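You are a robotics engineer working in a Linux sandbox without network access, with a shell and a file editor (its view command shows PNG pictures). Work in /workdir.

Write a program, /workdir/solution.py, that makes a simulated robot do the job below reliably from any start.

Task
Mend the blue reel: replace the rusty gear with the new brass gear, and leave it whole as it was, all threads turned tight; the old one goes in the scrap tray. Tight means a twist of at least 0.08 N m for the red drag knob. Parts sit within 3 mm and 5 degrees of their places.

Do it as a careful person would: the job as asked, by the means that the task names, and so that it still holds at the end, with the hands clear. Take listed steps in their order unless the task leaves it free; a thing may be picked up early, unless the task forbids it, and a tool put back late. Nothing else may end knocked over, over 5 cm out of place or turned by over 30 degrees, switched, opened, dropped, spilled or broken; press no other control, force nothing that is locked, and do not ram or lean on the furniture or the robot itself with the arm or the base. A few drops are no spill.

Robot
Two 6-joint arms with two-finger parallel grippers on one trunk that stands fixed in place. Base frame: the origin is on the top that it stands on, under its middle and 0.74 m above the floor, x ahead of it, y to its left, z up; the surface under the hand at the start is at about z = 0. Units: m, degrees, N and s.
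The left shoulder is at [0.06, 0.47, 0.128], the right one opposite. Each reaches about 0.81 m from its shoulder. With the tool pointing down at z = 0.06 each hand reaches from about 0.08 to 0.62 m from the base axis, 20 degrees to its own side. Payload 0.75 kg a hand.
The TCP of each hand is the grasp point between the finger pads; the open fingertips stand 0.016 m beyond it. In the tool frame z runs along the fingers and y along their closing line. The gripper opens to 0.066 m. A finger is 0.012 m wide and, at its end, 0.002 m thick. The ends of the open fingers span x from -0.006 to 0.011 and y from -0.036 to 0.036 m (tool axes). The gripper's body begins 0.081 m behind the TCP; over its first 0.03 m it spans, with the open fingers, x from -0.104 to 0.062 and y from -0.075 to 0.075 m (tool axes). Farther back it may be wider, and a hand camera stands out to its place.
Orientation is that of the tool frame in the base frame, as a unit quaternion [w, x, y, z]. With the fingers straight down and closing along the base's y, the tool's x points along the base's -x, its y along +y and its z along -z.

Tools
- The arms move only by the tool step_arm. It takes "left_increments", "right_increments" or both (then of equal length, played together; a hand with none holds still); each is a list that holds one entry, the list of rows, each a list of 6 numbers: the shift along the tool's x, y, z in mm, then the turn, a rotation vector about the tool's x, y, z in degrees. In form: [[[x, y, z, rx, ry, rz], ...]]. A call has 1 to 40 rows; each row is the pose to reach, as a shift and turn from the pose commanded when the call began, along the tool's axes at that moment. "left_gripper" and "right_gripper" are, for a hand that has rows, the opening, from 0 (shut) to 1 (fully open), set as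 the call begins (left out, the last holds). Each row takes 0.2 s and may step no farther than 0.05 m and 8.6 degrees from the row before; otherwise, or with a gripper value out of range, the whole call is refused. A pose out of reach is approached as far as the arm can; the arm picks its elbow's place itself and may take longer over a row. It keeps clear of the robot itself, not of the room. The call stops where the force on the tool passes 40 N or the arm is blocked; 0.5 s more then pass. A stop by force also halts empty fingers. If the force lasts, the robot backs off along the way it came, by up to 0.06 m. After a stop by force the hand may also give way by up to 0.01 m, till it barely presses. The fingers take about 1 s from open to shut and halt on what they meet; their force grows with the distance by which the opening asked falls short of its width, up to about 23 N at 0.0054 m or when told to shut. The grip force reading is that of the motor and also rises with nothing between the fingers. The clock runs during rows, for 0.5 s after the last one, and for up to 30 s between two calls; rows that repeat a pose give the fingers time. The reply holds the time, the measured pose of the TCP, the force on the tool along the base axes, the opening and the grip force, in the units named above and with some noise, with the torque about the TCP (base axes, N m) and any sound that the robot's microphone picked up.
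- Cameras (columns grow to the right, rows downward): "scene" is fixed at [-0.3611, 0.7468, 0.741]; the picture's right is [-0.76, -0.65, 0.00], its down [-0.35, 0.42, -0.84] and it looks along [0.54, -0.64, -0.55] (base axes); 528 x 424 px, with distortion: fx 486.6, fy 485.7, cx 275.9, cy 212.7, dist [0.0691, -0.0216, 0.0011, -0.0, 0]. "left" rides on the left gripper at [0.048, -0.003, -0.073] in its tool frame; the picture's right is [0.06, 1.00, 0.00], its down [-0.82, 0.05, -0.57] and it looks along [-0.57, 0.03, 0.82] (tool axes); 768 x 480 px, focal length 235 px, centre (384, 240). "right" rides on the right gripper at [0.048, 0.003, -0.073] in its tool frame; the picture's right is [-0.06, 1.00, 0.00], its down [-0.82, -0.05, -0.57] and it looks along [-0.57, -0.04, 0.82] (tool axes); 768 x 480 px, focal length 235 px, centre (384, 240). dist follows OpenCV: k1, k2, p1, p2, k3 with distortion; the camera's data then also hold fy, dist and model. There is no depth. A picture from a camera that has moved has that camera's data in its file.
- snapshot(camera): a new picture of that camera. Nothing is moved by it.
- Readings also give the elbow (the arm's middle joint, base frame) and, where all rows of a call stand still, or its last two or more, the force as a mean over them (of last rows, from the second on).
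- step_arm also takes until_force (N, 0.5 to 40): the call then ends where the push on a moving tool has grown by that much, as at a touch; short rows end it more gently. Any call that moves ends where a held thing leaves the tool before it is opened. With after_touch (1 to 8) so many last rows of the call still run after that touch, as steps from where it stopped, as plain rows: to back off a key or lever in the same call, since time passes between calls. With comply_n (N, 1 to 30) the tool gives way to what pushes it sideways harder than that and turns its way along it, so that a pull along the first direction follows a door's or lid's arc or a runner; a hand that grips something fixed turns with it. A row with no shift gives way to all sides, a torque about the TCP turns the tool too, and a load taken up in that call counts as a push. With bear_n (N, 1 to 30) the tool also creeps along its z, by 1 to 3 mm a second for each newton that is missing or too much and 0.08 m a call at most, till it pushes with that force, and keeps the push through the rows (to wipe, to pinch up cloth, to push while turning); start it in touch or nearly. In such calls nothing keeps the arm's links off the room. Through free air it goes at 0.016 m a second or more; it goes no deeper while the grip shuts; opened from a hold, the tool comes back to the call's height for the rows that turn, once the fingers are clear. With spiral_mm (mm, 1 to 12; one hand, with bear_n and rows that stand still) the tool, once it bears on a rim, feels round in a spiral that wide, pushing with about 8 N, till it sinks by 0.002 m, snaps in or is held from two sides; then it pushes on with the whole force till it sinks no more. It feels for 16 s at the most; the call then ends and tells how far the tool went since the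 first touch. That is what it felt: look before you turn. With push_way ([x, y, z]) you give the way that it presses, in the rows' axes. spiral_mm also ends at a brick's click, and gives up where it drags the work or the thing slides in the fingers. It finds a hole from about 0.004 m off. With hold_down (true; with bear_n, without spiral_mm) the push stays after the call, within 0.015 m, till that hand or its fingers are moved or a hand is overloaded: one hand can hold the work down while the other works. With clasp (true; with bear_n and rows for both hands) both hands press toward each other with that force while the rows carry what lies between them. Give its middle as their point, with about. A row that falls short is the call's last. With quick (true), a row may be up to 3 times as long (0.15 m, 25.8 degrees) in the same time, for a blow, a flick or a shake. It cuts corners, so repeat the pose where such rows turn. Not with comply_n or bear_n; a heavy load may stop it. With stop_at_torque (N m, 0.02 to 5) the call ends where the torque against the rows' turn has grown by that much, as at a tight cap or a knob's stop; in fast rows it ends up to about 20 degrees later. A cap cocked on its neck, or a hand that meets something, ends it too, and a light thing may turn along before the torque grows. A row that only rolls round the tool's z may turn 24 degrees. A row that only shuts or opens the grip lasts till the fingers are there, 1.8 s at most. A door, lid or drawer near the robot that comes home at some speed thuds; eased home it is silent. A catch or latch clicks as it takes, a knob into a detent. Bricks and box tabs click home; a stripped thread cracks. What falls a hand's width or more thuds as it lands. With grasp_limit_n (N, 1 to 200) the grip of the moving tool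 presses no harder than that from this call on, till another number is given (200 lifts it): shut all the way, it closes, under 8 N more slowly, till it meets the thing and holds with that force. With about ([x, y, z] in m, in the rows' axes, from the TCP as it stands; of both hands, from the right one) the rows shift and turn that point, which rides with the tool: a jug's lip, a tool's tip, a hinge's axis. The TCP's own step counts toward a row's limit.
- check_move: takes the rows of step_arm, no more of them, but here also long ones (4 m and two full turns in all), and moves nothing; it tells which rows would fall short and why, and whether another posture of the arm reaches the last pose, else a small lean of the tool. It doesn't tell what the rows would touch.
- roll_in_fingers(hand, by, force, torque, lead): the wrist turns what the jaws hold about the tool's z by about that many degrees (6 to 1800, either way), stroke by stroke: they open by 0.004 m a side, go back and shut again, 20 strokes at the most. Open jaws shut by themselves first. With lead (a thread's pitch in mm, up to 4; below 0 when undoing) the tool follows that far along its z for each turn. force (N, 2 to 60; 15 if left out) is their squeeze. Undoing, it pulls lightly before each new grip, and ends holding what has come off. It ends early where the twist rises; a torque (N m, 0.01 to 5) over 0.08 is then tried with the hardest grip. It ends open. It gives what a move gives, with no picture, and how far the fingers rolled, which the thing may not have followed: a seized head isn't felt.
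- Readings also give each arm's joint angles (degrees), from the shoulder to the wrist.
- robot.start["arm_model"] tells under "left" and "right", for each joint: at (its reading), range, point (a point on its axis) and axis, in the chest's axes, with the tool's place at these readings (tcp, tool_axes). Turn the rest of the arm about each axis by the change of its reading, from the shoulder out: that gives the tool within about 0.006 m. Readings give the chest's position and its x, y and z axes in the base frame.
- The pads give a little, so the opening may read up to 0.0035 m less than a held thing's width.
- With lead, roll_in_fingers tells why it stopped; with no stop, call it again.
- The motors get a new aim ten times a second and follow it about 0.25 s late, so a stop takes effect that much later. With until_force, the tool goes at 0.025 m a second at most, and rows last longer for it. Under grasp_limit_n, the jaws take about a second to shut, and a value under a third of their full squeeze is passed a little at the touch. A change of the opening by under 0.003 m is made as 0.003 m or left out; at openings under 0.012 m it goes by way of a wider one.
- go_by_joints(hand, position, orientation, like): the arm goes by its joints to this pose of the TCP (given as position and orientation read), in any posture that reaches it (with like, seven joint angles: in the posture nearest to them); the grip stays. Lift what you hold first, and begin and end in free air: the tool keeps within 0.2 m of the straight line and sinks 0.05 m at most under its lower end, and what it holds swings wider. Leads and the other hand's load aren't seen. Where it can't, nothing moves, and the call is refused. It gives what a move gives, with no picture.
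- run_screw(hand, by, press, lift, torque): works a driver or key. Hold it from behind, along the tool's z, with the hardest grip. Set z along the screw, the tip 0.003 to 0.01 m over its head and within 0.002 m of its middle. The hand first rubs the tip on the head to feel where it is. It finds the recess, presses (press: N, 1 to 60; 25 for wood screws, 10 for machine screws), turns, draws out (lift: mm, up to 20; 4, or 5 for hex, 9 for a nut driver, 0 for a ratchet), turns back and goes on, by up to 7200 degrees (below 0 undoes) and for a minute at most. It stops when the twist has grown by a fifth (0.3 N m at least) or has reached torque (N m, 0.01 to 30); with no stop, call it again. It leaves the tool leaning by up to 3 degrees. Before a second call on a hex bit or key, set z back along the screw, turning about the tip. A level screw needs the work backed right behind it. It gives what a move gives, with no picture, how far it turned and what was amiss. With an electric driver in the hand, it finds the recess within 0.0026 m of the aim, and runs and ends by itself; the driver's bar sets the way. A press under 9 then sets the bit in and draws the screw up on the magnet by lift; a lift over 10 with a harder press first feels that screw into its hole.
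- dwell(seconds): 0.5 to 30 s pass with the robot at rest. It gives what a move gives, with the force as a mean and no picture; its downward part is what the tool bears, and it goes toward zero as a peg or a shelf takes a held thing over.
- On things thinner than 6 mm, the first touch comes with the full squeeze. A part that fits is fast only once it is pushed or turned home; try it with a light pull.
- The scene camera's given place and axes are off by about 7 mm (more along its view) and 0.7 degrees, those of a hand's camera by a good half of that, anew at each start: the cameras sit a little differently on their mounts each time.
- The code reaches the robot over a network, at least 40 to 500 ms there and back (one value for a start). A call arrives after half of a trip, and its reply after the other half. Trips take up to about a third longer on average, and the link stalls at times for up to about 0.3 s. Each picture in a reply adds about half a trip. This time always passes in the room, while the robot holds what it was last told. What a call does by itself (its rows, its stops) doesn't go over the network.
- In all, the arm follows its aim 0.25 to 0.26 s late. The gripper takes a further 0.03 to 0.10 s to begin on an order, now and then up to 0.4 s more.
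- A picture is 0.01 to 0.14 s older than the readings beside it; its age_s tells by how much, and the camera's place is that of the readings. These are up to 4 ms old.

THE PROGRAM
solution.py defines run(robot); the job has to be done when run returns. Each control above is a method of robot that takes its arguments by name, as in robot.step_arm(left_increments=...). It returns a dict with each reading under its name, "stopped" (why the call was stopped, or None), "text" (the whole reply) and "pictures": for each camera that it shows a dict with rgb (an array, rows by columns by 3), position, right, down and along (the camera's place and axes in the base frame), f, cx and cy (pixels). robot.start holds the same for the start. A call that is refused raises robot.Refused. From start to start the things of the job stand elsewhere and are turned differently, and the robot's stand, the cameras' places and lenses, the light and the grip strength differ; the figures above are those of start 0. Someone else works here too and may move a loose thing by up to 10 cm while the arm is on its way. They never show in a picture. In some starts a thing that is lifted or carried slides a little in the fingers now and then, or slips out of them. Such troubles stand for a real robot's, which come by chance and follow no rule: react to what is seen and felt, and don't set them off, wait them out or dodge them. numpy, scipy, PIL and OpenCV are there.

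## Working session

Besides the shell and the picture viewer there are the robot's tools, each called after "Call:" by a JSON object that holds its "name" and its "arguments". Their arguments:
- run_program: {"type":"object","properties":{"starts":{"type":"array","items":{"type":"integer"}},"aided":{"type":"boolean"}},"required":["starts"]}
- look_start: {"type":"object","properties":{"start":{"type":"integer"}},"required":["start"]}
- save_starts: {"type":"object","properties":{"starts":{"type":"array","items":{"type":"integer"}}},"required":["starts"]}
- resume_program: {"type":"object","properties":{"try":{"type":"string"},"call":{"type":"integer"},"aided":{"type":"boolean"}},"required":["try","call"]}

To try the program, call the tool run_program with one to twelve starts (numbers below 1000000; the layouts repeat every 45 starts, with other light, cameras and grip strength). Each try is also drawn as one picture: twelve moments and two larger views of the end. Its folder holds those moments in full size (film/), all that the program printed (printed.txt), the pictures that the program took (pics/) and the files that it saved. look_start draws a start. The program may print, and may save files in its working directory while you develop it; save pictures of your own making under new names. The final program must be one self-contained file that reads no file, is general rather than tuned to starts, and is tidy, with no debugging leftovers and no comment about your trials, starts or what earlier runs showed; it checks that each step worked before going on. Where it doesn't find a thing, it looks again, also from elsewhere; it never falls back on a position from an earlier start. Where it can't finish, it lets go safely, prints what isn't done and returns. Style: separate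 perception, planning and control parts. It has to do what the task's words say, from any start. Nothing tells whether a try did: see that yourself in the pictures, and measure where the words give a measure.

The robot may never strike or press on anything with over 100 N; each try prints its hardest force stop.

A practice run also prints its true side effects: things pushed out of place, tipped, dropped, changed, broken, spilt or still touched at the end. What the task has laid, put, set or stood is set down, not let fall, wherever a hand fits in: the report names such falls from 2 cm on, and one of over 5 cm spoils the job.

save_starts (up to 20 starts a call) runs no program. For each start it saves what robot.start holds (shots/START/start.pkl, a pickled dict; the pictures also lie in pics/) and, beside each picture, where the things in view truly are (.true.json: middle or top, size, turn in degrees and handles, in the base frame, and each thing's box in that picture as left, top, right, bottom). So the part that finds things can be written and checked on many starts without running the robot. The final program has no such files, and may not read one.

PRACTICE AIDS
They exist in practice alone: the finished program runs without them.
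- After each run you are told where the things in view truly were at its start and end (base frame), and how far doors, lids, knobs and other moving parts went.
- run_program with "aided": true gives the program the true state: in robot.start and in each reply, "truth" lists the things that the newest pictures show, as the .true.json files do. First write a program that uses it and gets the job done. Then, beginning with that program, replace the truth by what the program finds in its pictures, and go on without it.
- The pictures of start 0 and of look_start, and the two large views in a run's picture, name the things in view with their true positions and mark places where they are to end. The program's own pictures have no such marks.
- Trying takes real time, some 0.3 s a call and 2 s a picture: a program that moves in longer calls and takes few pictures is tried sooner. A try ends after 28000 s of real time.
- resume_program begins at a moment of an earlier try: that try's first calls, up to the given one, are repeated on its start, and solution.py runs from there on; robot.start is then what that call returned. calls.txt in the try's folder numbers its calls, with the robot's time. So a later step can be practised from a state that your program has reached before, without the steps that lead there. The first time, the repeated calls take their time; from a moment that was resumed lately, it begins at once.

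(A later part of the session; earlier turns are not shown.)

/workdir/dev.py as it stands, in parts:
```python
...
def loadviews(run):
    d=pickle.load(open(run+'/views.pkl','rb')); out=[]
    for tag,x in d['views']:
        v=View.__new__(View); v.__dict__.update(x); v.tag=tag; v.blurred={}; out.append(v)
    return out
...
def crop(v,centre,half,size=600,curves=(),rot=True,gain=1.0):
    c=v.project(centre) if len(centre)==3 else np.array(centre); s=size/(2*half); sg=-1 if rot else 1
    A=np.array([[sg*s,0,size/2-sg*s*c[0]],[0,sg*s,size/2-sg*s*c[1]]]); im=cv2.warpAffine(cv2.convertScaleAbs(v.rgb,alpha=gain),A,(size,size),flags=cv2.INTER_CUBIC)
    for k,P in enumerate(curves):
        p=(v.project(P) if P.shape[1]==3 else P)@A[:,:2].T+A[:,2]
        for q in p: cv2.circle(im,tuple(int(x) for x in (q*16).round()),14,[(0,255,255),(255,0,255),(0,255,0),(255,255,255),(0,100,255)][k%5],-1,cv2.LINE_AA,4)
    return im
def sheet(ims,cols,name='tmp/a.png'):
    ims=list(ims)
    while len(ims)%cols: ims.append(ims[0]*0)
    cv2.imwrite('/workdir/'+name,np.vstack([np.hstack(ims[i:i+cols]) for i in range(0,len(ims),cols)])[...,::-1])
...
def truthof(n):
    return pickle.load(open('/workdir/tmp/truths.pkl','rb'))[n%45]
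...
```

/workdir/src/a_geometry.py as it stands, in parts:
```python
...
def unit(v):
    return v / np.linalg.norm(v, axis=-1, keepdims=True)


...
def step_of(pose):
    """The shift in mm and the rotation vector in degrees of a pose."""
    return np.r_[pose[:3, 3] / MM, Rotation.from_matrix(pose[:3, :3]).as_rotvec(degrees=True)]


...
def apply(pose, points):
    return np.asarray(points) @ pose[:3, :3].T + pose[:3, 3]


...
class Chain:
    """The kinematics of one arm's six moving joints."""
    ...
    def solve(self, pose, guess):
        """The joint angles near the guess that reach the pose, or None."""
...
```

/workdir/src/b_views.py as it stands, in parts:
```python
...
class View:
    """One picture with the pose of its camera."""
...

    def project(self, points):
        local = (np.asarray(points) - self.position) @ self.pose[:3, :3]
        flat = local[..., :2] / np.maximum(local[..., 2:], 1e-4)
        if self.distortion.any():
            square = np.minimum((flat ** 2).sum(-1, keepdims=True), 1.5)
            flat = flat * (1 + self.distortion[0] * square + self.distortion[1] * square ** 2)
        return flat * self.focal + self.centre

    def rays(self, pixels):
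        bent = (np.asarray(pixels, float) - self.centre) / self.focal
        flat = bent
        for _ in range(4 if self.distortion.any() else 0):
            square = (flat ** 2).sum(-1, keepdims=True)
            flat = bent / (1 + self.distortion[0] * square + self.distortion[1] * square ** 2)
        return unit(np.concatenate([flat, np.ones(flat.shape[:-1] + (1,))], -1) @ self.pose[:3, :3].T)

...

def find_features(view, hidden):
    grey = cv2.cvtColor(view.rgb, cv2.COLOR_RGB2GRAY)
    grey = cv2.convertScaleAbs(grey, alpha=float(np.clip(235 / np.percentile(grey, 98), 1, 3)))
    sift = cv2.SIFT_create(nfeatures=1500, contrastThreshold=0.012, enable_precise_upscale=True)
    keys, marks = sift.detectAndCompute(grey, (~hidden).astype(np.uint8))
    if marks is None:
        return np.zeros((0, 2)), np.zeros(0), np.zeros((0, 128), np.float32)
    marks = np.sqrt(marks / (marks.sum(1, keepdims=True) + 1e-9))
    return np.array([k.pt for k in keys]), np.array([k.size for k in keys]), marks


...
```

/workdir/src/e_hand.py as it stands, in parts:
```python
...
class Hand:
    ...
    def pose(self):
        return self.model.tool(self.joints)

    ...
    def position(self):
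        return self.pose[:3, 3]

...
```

```bash
cd /workdir && cat dev.py solution.py; cat tmp/cal1.py
```

```text
import pickle,sys,glob,time
for f in sorted(glob.glob('/workdir/src/[a-y]_*.py')): exec(compile(open(f).read(),f,'exec'))
np.set_printoptions(precision=4,suppress=True,linewidth=200)
def oldviews(run):
    d=pickle.load(open(run+'/log.pkl','rb')); ch=Chain(d['start'],'right'); M=ArmModel(ch)
    return M,[View(l['pic'],np.array(l['read']['right_joint angles'])[ch.moving]) for l in d['log']]
class Rec:
    """development recorder"""
    def __init__(s): s.f=open('log.txt','w'); s.views=[]; s.t0=time.time()
    def __call__(s,*a): print(f'[{time.time()-s.t0:.0f}]',*a,file=s.f,flush=True)
    def mv(s,H,*poses,**kw):
        st=H.move(*poses,**kw); s('move',poses[-1][:3,3],'err',difference(H.pose,poses[-1]).round(2),'F',H.reply[H.side+'_force'],'gap',H.gap,st,H.reply['clock']); return st
    def look(s,H,tag=''):
        v=H.look(); s.views.append((tag,{k:x for k,x in v.__dict__.items() if k!='blurred'})); return v
    def truth(s,H,names=('gear','spool','knob','bearing','cradle')):
        for t in H.reply.get('truth') or []:
            if any(n in t['name'] for n in names): s('   ',t)
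    def save(s,**kw): pickle.dump(dict(views=s.views,**kw),open('views.pkl','wb'))
def loadviews(run):
    d=pickle.load(open(run+'/views.pkl','rb')); out=[]
    for tag,x in d['views']:
        v=View.__new__(View); v.__dict__.update(x); v.tag=tag; v.blurred={}; out.append(v)
    return out
def circ(c,r,z,n=90):
    a=np.linspace(0,2*np.pi,n+1); return np.c_[c[0]+r*np.cos(a),c[1]+r*np.sin(a),z+0*a]
def crop(v,centre,half,size=600,curves=(),rot=True,gain=1.0):
    c=v.project(centre) if len(centre)==3 else np.array(centre); s=size/(2*half); sg=-1 if rot else 1
    A=np.array([[sg*s,0,size/2-sg*s*c[0]],[0,sg*s,size/2-sg*s*c[1]]]); im=cv2.warpAffine(cv2.convertScaleAbs(v.rgb,alpha=gain),A,(size,size),flags=cv2.INTER_CUBIC)
    for k,P in enumerate(curves):
        p=(v.project(P) if P.shape[1]==3 else P)@A[:,:2].T+A[:,2]
        for q in p: cv2.circle(im,tuple(int(x) for x in (q*16).round()),14,[(0,255,255),(255,0,255),(0,255,0),(255,255,255),(0,100,255)][k%5],-1,cv2.LINE_AA,4)
    return im
def sheet(ims,cols,name='tmp/a.png'):
    ims=list(ims)
    while len(ims)%cols: ims.append(ims[0]*0)
    cv2.imwrite('/workdir/'+name,np.vstack([np.hstack(ims[i:i+cols]) for i in range(0,len(ims),cols)])[...,::-1])
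def devhand(robot,n,side='right',err=None,bias=None):
    st=pickle.load(open(f'/workdir/shots/{n}/start.pkl','rb')); now=robot.start
    class Fake: start=st
    H=Hand(Fake,side); H.robot=robot
    if err: H.model.errors=pickle.load(open(f'/workdir/runs/{err}/err.pkl','rb'))
    if side+'_position' in now: H.note(now)
    else: H.note(robot.dwell(seconds=0.5))
    if bias is not None: H.bias=np.array(bias,float)
    H.aim=H.aim_for(H.joints)
    return H
def tr(robot,cam='right',names=('gear','spool','knob','bearing')):
    return [(t['name'],t['centre'],t['size'],t['yaw'],t['tilt'],t['foot_top_z']) for t in robot.snapshot(camera=cam)['truth'] if any(n in t['name'] for n in names)]
def rect(v,c,z,half,size=600,rings=(),gain=1.0):
    u=(np.arange(size)-size/2+.5)*2*half/size; X,Y=np.meshgrid(u,-u)
    p=v.project(np.stack([c[0]+X,c[1]+Y,z+0*X],-1)).astype(np.float32)
    im=cv2.remap(cv2.convertScaleAbs(v.rgb,alpha=gain),p[...,0],p[...,1],cv2.INTER_CUBIC)
    for r in rings:
        for a in np.arange(0,360,10): cv2.circle(im,(int(16*(size/2+r/half*size/2*np.cos(np.radians(a)))),int(16*(size/2+r/half*size/2*np.sin(np.radians(a))))),20,(0,255,255),-1,cv2.LINE_AA,4)
    return im

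def curves(lines,v,foot,rot=np.eye(3)):
    return [foot+l.probes(unit(v.position-foot)@rot,0)[0]@rot.T for l in lines]
def truthof(n):
    return pickle.load(open('/workdir/tmp/truths.pkl','rb'))[n%45]
def whichstart(robot):
    p=np.r_[robot.start['right_position'],robot.start['left_position']]
    T={t['name']:t for t in robot.start['truth']}; best=[]
    for n,th in enumerate(pickle.load(open('/workdir/tmp/truths.pkl','rb'))):
        best.append(sum(np.abs(np.array(T[k]['centre'])-th[k]['centre']).sum() for k in T if k in th and 'centre' in T[k]))
    return int(np.argmin(best))
exec(open('/workdir/dev.py').read())
KNOB_LINES=[Ring(18.8,1,RED,side=1),Ring(18.8,5,RED,side=-1)]
SURVEY={'right':[(.21,-.36,.29,-20,0,0),(.13,-.30,.28,-10,55,10),(.22,-.22,.29,22,0,0),(.28,-.28,.30,0,-75,-10),(.27,-.15,.31,10,-70,8),(.12,-.18,.27,-5,60,-8)],
        'left':[(.24,.37,.22,-20,0,0),(.11,.30,.22,-25,0,8),(.29,.25,.26,0,65,-10),(.14,.17,.24,10,-55,10),(.28,.13,.29,15,55,0)]}
NEAR={'right':[(.0,.075,0,75,0),(.03,.06,20,0,0),(.0,.075,-8,-75,0),(0,.05,0,0,0)],'left':[(.03,.075,25,60,0),(.03,.075,25,-60,0),(.02,.055,22,0,0)]}
def run(robot):
    R=Rec(); n=whichstart(robot); th=truthof(n); R('layout',n)
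    Hs={s:Hand(robot,s) for s in ('left','right')}; errs={}
    knob=np.r_[(th.get('red drag knob') or th['gold spool'])['centre'][:2],.159]
    for s,H in Hs.items():
        H.anchor(); x,y,z,*a=SURVEY[s][0]; R.mv(H,H.over([x,y,max(z,.3)],*a),pace=.035)
    for s,H in Hs.items():
        V=[]
        for x,y,z,*a in SURVEY[s]: R.mv(H,H.over([x,y,z],*a),pace=.035); V.append(R.look(H,s+' survey'))
        back=unit(np.r_[(H.chain.shoulder-knob)[:2],0])
        for b,up,*a in NEAR[s]: R.mv(H,H.over(knob+b*back+up*UP,*a),pace=.035); V.append(R.look(H,s+' near'))
        pts,spread=calibrate(H.model,V); R(s,'errors',H.model.errors.round(2),'spread',spread.round(2),len(pts),'table',np.median(pts[np.abs(pts[:,2])<.01,2])); errs[s]=H.model.errors
        f,sc=fit_outlines(KNOB_LINES,V[-len(NEAR[s]):],knob,.01,.002); R(s,'knob',(f-knob)*1e3,sc)
        if s=='left':
            g=np.array(th['brass gear']['centre']); g[2]=th['brass gear']['foot_top_z'][0]
            lean=22 if np.linalg.norm((g-H.chain.shoulder)[:2])>.22 else 0
            R.mv(H,H.over(np.r_[g[:2],.22],lean),pace=.035,gap=.05)
            for up,sp in ((.09,50),(.09,-50),(.06,0)): R.mv(H,H.over(g+up*UP,lean,sp)); R.look(H,'gear hover')
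            R.mv(H,H.over(g+.018*UP-np.sin(np.radians(lean))*.013*unit(np.r_[(g-H.chain.shoulder)[:2],0]),lean),pace=.012); R.look(H,'gear down'); H.set_gap(0); R('gap',H.gap); R.look(H,'gear gripped'); P=H.pose
            R.mv(H,raised(P,.06)); R.look(H,'gear lifted'); R(tr(robot,'left',('brass',))); R.mv(H,P,pace=.012); H.set_gap(.05); R.mv(H,raised(P,.2)); R.mv(H,H.over([.25,.35,.28]),pace=.035)
        else:
            H.set_gap(0); R.mv(H,H.over(np.r_[f[:2],.178+.016+.006])); R.mv(H,H.over(np.r_[f[:2],.178+.016-.005]),pace=.004); R('TOUCH tip z err mm',(H.position[2]-.016-.178)*1e3); R.look(H,'touch')
            R.mv(H,H.over(np.r_[f[:2],.23])); st=H.move(H.over(np.r_[f[:2],.178+.016-.012]),pace=.004,until_force=5); R('stop',st,H.position)
            R.mv(H,H.over(np.r_[f[:2],.25])); H.anchor(); R.mv(H,H.over(np.r_[f[:2],.22]));R.mv(H,H.over(np.r_[f[:2],.25]))
    R.save(errs=errs,start={k:v for k,v in robot.start.items()},layout=n)
exec(open('/workdir/dev.py').read())
src=open('/workdir/src/b_views.py').read()
src=src.replace("np.tile([0.15] * 3 + [0.02] * 3, len(views))","np.tile(JIT, len(views))").replace("    model.errors = unknowns[:12]\n","    model.errors = unknowns[:12]; model.jit=unknowns[12:].reshape(-1,6); model.rms=np.median(np.linalg.norm(miss,axis=1)); model.counts=np.bincount(view_of[np.linalg.norm(miss,axis=1)<.8],minlength=len(views))\n")
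exec(src)
for n in (1,3,5,10,13,15,18,25,36,40,43,44):
    run=f'runs/017_start{n}'; d=pickle.load(open(run+'/views.pkl','rb')); A=loadviews(run)
    for s in ('right',):
        V=[v for v in A if v.tag.startswith(s)]
        for JIT in ([.15]*3+[.02]*3,[1.5]*3+[.5]*3):
            M=ArmModel(Chain(d['start'],s)); pts,sp=calibrate(M,V)
            print(n,s,M.errors.round(1)[[1,2,3,4,6,7,8,9,10,11]],len(pts),'med %.2f'%M.rms,'jit',M.jit.std(0).round(2),'tab %.1f'%(1e3*np.median(pts[np.abs(pts[:,2])<.01,2])),M.counts.min())
```

View /workdir/start0/pics/000_scene.png

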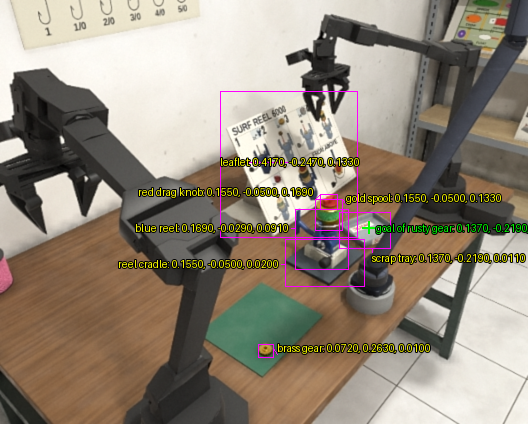

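```bash
cd /workdir && cat > tmp/v1.py <<'E'
exec(open('/workdir/dev.py').read())
A=loadviews('runs/017_start25')
print([v.tag for v in A])
sheet([cv2.resize(v.rgb,(384,240),interpolation=cv2.INTER_AREA) for v in A],5)
print({k:(v['centre'],v['size']) for k,v in truthof(25).items() if 'centre' in v})
E
python tmp/v1.py
```

```text
['left survey', 'left survey', 'left survey', 'left survey', 'left survey', 'left near', 'left near', 'left near', 'gear hover', 'gear hover', 'gear hover', 'gear down', 'gear gripped', 'gear lifted', 'right survey', 'right survey', 'right survey', 'right survey', 'right survey', 'right survey', 'right near', 'right near', 'right near', 'right near', 'touch']
{'brass gear': ([0.342, 0.043, 0.006], [0.024, 0.024, 0.011]), 'gold spool': ([0.155, -0.05, 0.133], [0.057, 0.057, 0.052]), 'red drag knob': ([0.155, -0.05, 0.169], [0.038, 0.038, 0.019]), 'leaflet': ([0.436, -0.222, 0.133], [0.42, 0.193, 0.265]), 'scrap tray': ([0.095, -0.251, 0.011], [0.12, 0.1, 0.022]), 'white bulk line': ([0.68, -0.505, 0.038], [0.096, 0.096, 0.075])}
```

View /workdir/tmp/a.png

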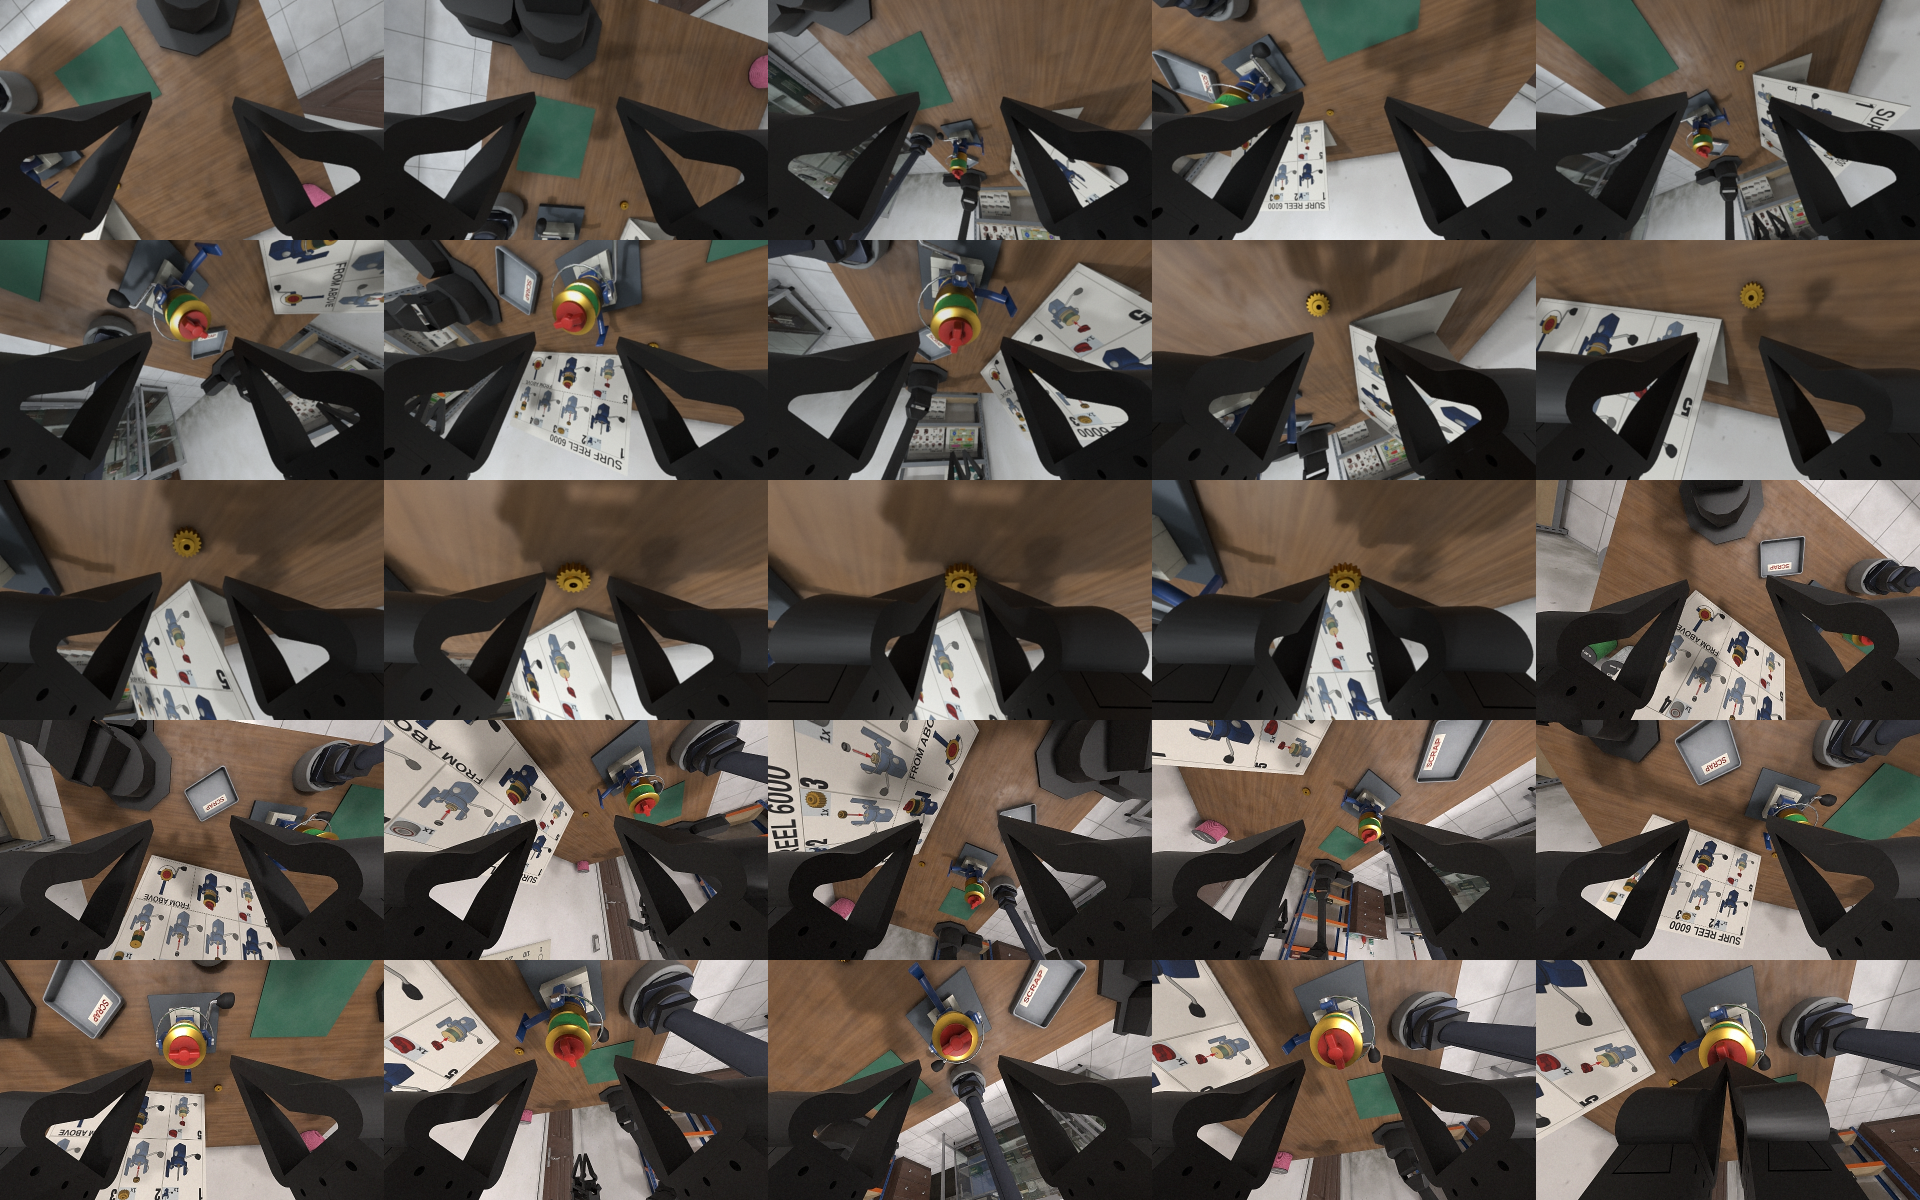

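```bash
cd /workdir && cat > tmp/v2.py <<'E'
exec(open('/workdir/dev.py').read())
ims=[]
for n in (1,3,25,43):
    A=loadviews(f'runs/017_start{n}'); d=pickle.load(open(f'runs/017_start{n}/views.pkl','rb'))
    for s in ('right','left'):
        V=[v for v in A if v.tag.startswith(s)]
        m=np.percentile(np.stack([v.rgb for v in V]),70,axis=0).astype(np.uint8)
        v=V[0]; ch=Chain(d['start'],s); T=ch.pose(v.joints); mount=inv(T)@v.read_pose
        print(n,s,step_of(mount).round(1),v.focal,v.centre,v.gap)
        v.pose=mount; v.rgb=m
        P=np.array([[x,y,.016] for x in (-.006,0,.006) for y in (-.033,.033)])
        for sg in (-1,1): ims.append(crop(v,np.array([0,sg*.033,.016]),30,300,[P],rot=False,gain=1.6))
sheet(ims,4)
E
python tmp/v2.py
```

```text
1 right [ 47.2   2.5 -73.4 -26.9 -28.5  90.2] [235.4 235.4] [383.5 239.5] 0.066
1 left [ 48.2  -2.  -72.7 -28.1 -26.4  83.6] [235.4 235.4] [383.5 239.5] 0.066
3 right [ 47.6   2.9 -73.6 -26.9 -28.6  90.3] [235.4 235.4] [383.5 239.5] 0.066
3 left [ 48.6  -2.8 -71.7 -28.1 -26.5  83.6] [235.4 235.4] [383.5 239.5] 0.066
25 right [ 48.3   2.8 -73.4 -26.9 -28.6  90.4] [235.4 235.4] [383.5 239.5] 0.0659
25 left [ 46.3  -3.3 -72.1 -28.1 -26.5  83.7] [235.4 235.4] [383.5 239.5] 0.0659
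43 right [ 48.    3.2 -73.4 -26.9 -28.6  90.2] [235.4 235.4] [383.5 239.5] 0.0661
43 left [ 47.3  -3.8 -72.5 -28.1 -26.4  83.5] [235.4 235.4] [383.5 239.5] 0.0661
```

View /workdir/tmp/a.png

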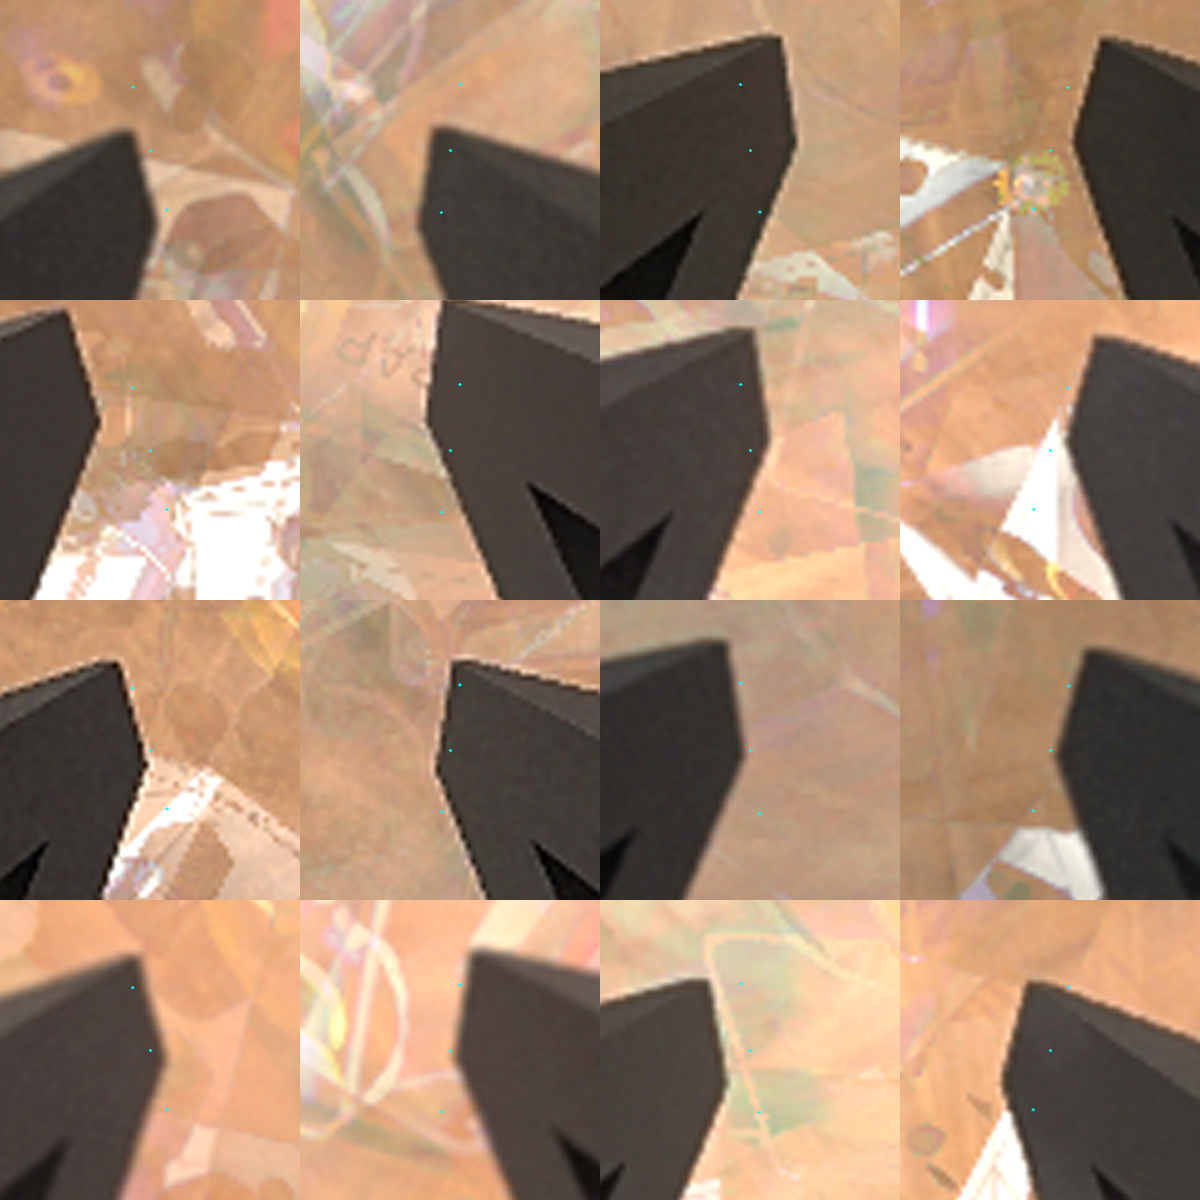

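```bash
cd /workdir && cat > tmp/tips.py <<'E'
exec(open('/workdir/dev.py').read())
def bright(V): return np.percentile(np.stack([cv2.cvtColor(v.rgb,cv2.COLOR_RGB2GRAY) for v in V]),80,axis=0).astype(np.float32)
def edgefit(g,a,b,sign):
    # subpixel line between a and b
    d=unit(b-a); nrm=np.array([d[1],-d[0]])*sign
    P=a+np.linspace(.15,.85,15)[:,None]*(b-a); t=np.linspace(-4,4,33); out=[]
    for p in P:
        q=p+t[:,None]*nrm; pr=map_coordinates(g,[q[:,1],q[:,0]],order=1); lo,hi=pr[:4].mean(),pr[-4:].mean()
        out.append(p+nrm*(-4+8*np.trapezoid((hi-pr)/(hi-lo),dx=1/32)))
    out=np.array(out); c=out.mean(0); return c,np.linalg.svd(out-c)[2][0]
def meet(l1,l2):
    t=np.linalg.solve(np.c_[l1[1],-l2[1]],l2[0]-l1[0]); return l1[0]+t[0]*l1[1]
rows=[]
for n in (1,3,5,10,13,15,18,25,36,40,43,44):
    A=loadviews(f'runs/017_start{n}'); d=pickle.load(open(f'runs/017_start{n}/views.pkl','rb'))
    for s in ('right','left'):
        V=[v for v in A if v.tag.startswith(s)]; g=bright(V)
        v=V[0]; ch=Chain(d['start'],s); v.pose=inv(ch.pose(v.joints))@v.read_pose
        m=(g<0.55*np.median(g[:150])).astype(np.uint8)
        for sg in (-1,1):
            c=v.project(np.array([0,sg*.033,.016])); x0,y0=int(c[0])-30,int(c[1])-40
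            yy,xx=np.nonzero(m[y0:y0+75,x0:x0+60]); P=np.c_[xx+x0,yy+y0].astype(float)
            far=P[(P@np.array([-sg*.6,-1])).argmax()]; near=P[(P@np.array([-sg,-.05])).argmax()]
            a=far+np.array([sg*30,9]); b=near+np.array([sg*14,30])
            for it in range(3):
                l1=edgefit(g,a,far,-sg); l2=edgefit(g,far,near,-sg); l3=edgefit(g,near,b,-sg)
                far,near=meet(l1,l2),meet(l2,l3); a=far+30*l1[1]*np.sign(l1[1]@(a-far)); b=near+30*l3[1]*np.sign(l3[1]@(b-near))
            def onplane(p,ax,val):
                r=v.rays(p); return (v.position+r*(val-v.position[ax])/r[ax])*1e3
            F,N=onplane(far,2,.016),onplane(near,2,.016)
            rows.append(np.r_[s=='left',sg,F[:2],N[:2],onplane(a,0,F[0]/1e3)-F,onplane(b,1,N[1]/1e3)-N])
rows=np.array(rows)
for s in (0,1):
    for sg in (-1,1):
        r=rows[(rows[:,0]==s)&(rows[:,1]==sg)]; print(s,sg,np.median(r,0)[2:].round(2),r.std(0)[2:].round(2), (r[:,4]-r[:,2]).mean().round(2))
print((rows[1::2,3]-rows[0::2,3]).round(1))
E
python tmp/tips.py
```

```text
/workdir/src/a_geometry.py:29: RuntimeWarning: invalid value encountered in divide
  return v / np.linalg.norm(v, axis=-1, keepdims=True)
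/workdir/tmp/tips.py:9: RuntimeWarning: invalid value encountered in divide
  out.append(p+nrm*(-4+8*np.trapezoid((hi-pr)/(hi-lo),dx=1/32)))
Traceback (most recent call last):
  File "/workdir/tmp/tips.py", line 26, in <module>
    l1=edgefit(g,a,far,-sg); l2=edgefit(g,far,near,-sg); l3=edgefit(g,near,b,-sg)
                                ~~~~~~~^^^^^^^^^^^^^^^^
  File "/workdir/tmp/tips.py", line 10, in edgefit
    out=np.array(out); c=out.mean(0); return c,np.linalg.svd(out-c)[2][0]
                                               ~~~~~~~~~~~~~^^^^^^^
numpy.linalg.LinAlgError: SVD did not converge
```

```bash
cd /workdir && python - <<'E'
s=open('tmp/tips.py').read()
s=s.replace("yy,xx=np.nonzero(m[y0:y0+75,x0:x0+60])","w=g[y0:y0+75,x0:x0+60]; lo=np.percentile(w,15); hi=np.median(w[:8]); yy,xx=np.nonzero(w<(lo+hi)/2)")
open('tmp/tips.py','w').write(s)
E
python tmp/tips.py
```

```text
/workdir/tmp/tips.py:9: RuntimeWarning: invalid value encountered in divide
  out.append(p+nrm*(-4+8*np.trapezoid((hi-pr)/(hi-lo),dx=1/32)))
Traceback (most recent call last):
  File "/workdir/tmp/tips.py", line 26, in <module>
    l1=edgefit(g,a,far,-sg); l2=edgefit(g,far,near,-sg); l3=edgefit(g,near,b,-sg)
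  File "/workdir/tmp/tips.py", line 10, in edgefit
    out=np.array(out); c=out.mean(0); return c,np.linalg.svd(out-c)[2][0]
                                               ~~~~~~~~~~~~~^^^^^^^
numpy.linalg.LinAlgError: SVD did not converge
```

```bash
cd /workdir && python - <<'E'
s=open('tmp/tips.py').read()
s=s.replace("            for it in range(3):","            print(n,s,sg,c.round(1),far,near,lo,hi)\n            for it in range(3):")
open('tmp/tips.py','w').write(s)
E
python tmp/tips.py 2>&1 | head
```

```text
/workdir/tmp/tips.py:9: RuntimeWarning: invalid value encountered in divide
  out.append(p+nrm*(-4+8*np.trapezoid((hi-pr)/(hi-lo),dx=1/32)))
1 right -1 [307.8 213.7] [303. 210.] [308. 226.] 34.0 99.4
1 right 1 [462.4 205.5] [459. 202.] [456. 218.] 39.6 121.6
1 left -1 [303.1 208.3] [309. 186.] [312. 205.] 35.2 111.4
1 left 1 [457.9 216.5] [468. 195.] [463. 211.] 31.6 98.5
3 right -1 [307.4 214.3] [290. 186.] [297. 208.] 36.6 124.2
3 right 1 [461.3 206. ] [460. 176.] [457. 193.] 43.6 135.0
3 left -1 [304.7 210.1] [305. 186.] [308. 203.] 42.0 116.0
3 left 1 [460.2 218.3] [469. 196.] [464. 214.] 42.2 136.5
```

```bash
cd /workdir && python - <<'E'
s=open('tmp/tips.py').read()
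s=s.replace("            print(n,s,sg,c.round(1),far,near,lo,hi)\n","")
s=s.replace("out.append(p+nrm*(-4+8*np.trapezoid((hi-pr)/(hi-lo),dx=1/32)))","out.append(p+nrm*(-4+8*np.trapezoid(np.clip((hi-pr)/(hi-lo+1e-3),-.2,1.2),dx=1/32)))")
s=s.replace("g=bright(V)","g=bright(V); g=cv2.GaussianBlur(g,(0,0),.5)")
open('tmp/tips.py','w').write(s)
E
python tmp/tips.py 2>&1 | head -20
```

```text
0 -1 [  7.46 -32.63  -2.43 -32.67   0.    -9.22  -7.31  -2.67   0.   -16.89] [3.62 2.08 3.45 2.1  0.   0.4  0.75 2.03 0.   1.74] -10.25
0 1 [  7.22  31.8   -2.96  31.63   0.     8.94  -7.47  -2.66   0.   -17.31] [3.26 2.85 2.96 3.69 0.   0.91 2.17 0.38 0.   0.48] -10.03
1 -1 [ 10.02 -31.65  -0.14 -31.52   0.    -8.66  -7.36  -2.65   0.   -16.72] [2.48 3.07 2.6  3.01 0.   0.16 0.58 0.26 0.   0.35] -10.02
1 1 [  9.89  33.61  -0.51  33.6    0.     8.99  -6.99  -2.83   0.   -16.59] [2.37 2.41 2.41 2.37 0.   0.26 0.64 0.44 0.   0.45] -10.08
[65.2 63.9 67.3 65.5 65.5 66.8 62.2 68.9 59.1 66.4 64.2 65.  65.3 64.3 65.7 67.  60.7 67.  67.4 58.9 65.3 65.2 59.4 64.9]
```

```bash
cd /workdir && python - <<'E'
s=open('src/b_views.py').read()
s=s.replace('''def find_features(view, hidden):''','''FINGERTIPS = np.array([[2.5, -33, 16], [2.5, 33, 16]]) * MM     # the middle of each open finger's end


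def find_fingertips(views, mount):
    """The pixels at which the ends of the open fingers show."""
    greys = np.stack([cv2.cvtColor(v.rgb, cv2.COLOR_RGB2GRAY) for v in views]).astype(np.float32)
    brightness = cv2.GaussianBlur(np.percentile(greys, 80, axis=0).astype(np.float32), (0, 0), 0.7)
    found = []
    for tip, side in zip(FINGERTIPS, (-1, 1)):
        corners = tip + np.array([[5, 8.9 * side, -7.3], [5, 0, 0], [-5, 0, 0], [-7.7, 0, -17]]) * MM
        outline = views[0].pixels_of(apply(inv(mount), corners))
        along = np.diff(outline, axis=0)
        probes = (outline[:-1, None] + along[:, None] * np.linspace(0.1, 0.9, 12)[:, None]).reshape(-1, 2)
        outward = np.repeat(side * unit(along[:, ::-1] * [-1, 1]), 12, axis=0)
        shift = np.zeros(2)
        for reach, step in ((36, 1.0), (1.5, 0.1)):
            steps = np.arange(-reach, reach + step, step)
            shifts = shift + np.stack(np.meshgrid(steps, steps), -1).reshape(-1, 2)
            outside, inside = (map_coordinates(brightness, (shifts[:, None] + probes + way * outward).T[::-1], order=1)
                               for way in (1, -1))
            shift = shifts[np.sqrt(np.maximum(outside - inside, 0)).sum(0).argmax()]
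        found.append(views[0].pixels_of(apply(inv(mount), tip)) + shift)
    return np.array(found)


def find_features(view, hidden):''')
s=s.replace('''    def project(self, points):
        local = (np.asarray(points) - self.position) @ self.pose[:3, :3]
        flat''','''    def project(self, points):
        return self.pixels_of((np.asarray(points) - self.position) @ self.pose[:3, :3])

    def pixels_of(self, local):
        """The pixels of points given in the camera's own axes."""
        flat''')
open('src/b_views.py','w').write(s)
E
cat > tmp/tips2.py <<'E'
exec(open('/workdir/dev.py').read())
rows=[]
for n in range(45):
    st=pickle.load(open(f'shots/{n}/start.pkl','rb'))
    for s in ('right','left'):
        ch=Chain(st,s); j=np.array(st[s+'_joint angles'])[ch.moving]; v=View(st['pictures'][s],j)
        v.pose=mount=inv(ch.pose(j))@v.read_pose
        p=find_fingertips([v],mount); r=v.rays(p); P=(v.position+r*(.016-v.position[2])/r[:,2:])*1e3
        rows.append([s=='left',*P.mean(0)[:2],P[1,1]-P[0,1],P[1,0]-P[0,0]])
rows=np.array(rows)
for s in (0,1):
    r=rows[rows[:,0]==s]; print(np.median(r,0),r.mean(0),r.std(0))
print(rows[:,4].round(1))
E
python tmp/tips2.py
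```

```text
[ 0.      2.3326  1.0402 65.7366  0.0854] [ 0.      2.8364  0.4135 65.9081  0.06  ] [0.     3.2741 2.3601 2.4299 0.4803]
[ 1.      4.5     0.5069 65.2144  0.0394] [ 1.      4.5239  0.3791 65.3208  0.0269] [0.     3.4859 2.5288 3.0615 0.6961]
[-0.   0.3 -0.1  0.4 -0.1  0.   0.2 -0.1  0.1  0.1 -0.1  0.2  0.1  0.6  0.5 -0.4 -0.   0.4 -0.2 -0.4  0.3 -1.9  0.5 -0.5  0.6 -0.5  0.7 -0.3  0.1  0.6  0.   0.2  1.6  0.6 -0.3  0.5  0.1  0.3 -0.6
 -0.   0.5 -0.3 -0.6  0.6  0.9  0.   0.2  0.7 -0.7  0.1 -0.6 -0.1  0.2 -0.5 -0.5  0.8  0.7 -0.2  0.3 -1.   0.2  0.2 -0.1  0.4  0.1 -1.5  0.6  0.3  0.3 -0.5  0.5  0.3 -0.6  0.7 -0.3 -0.2 -0.5 -1.
 -0.4 -0.2 -0.3  0.2 -0.9  2.8  0.1 -0.1  0.1 -0.   0.2 -0.4]
```

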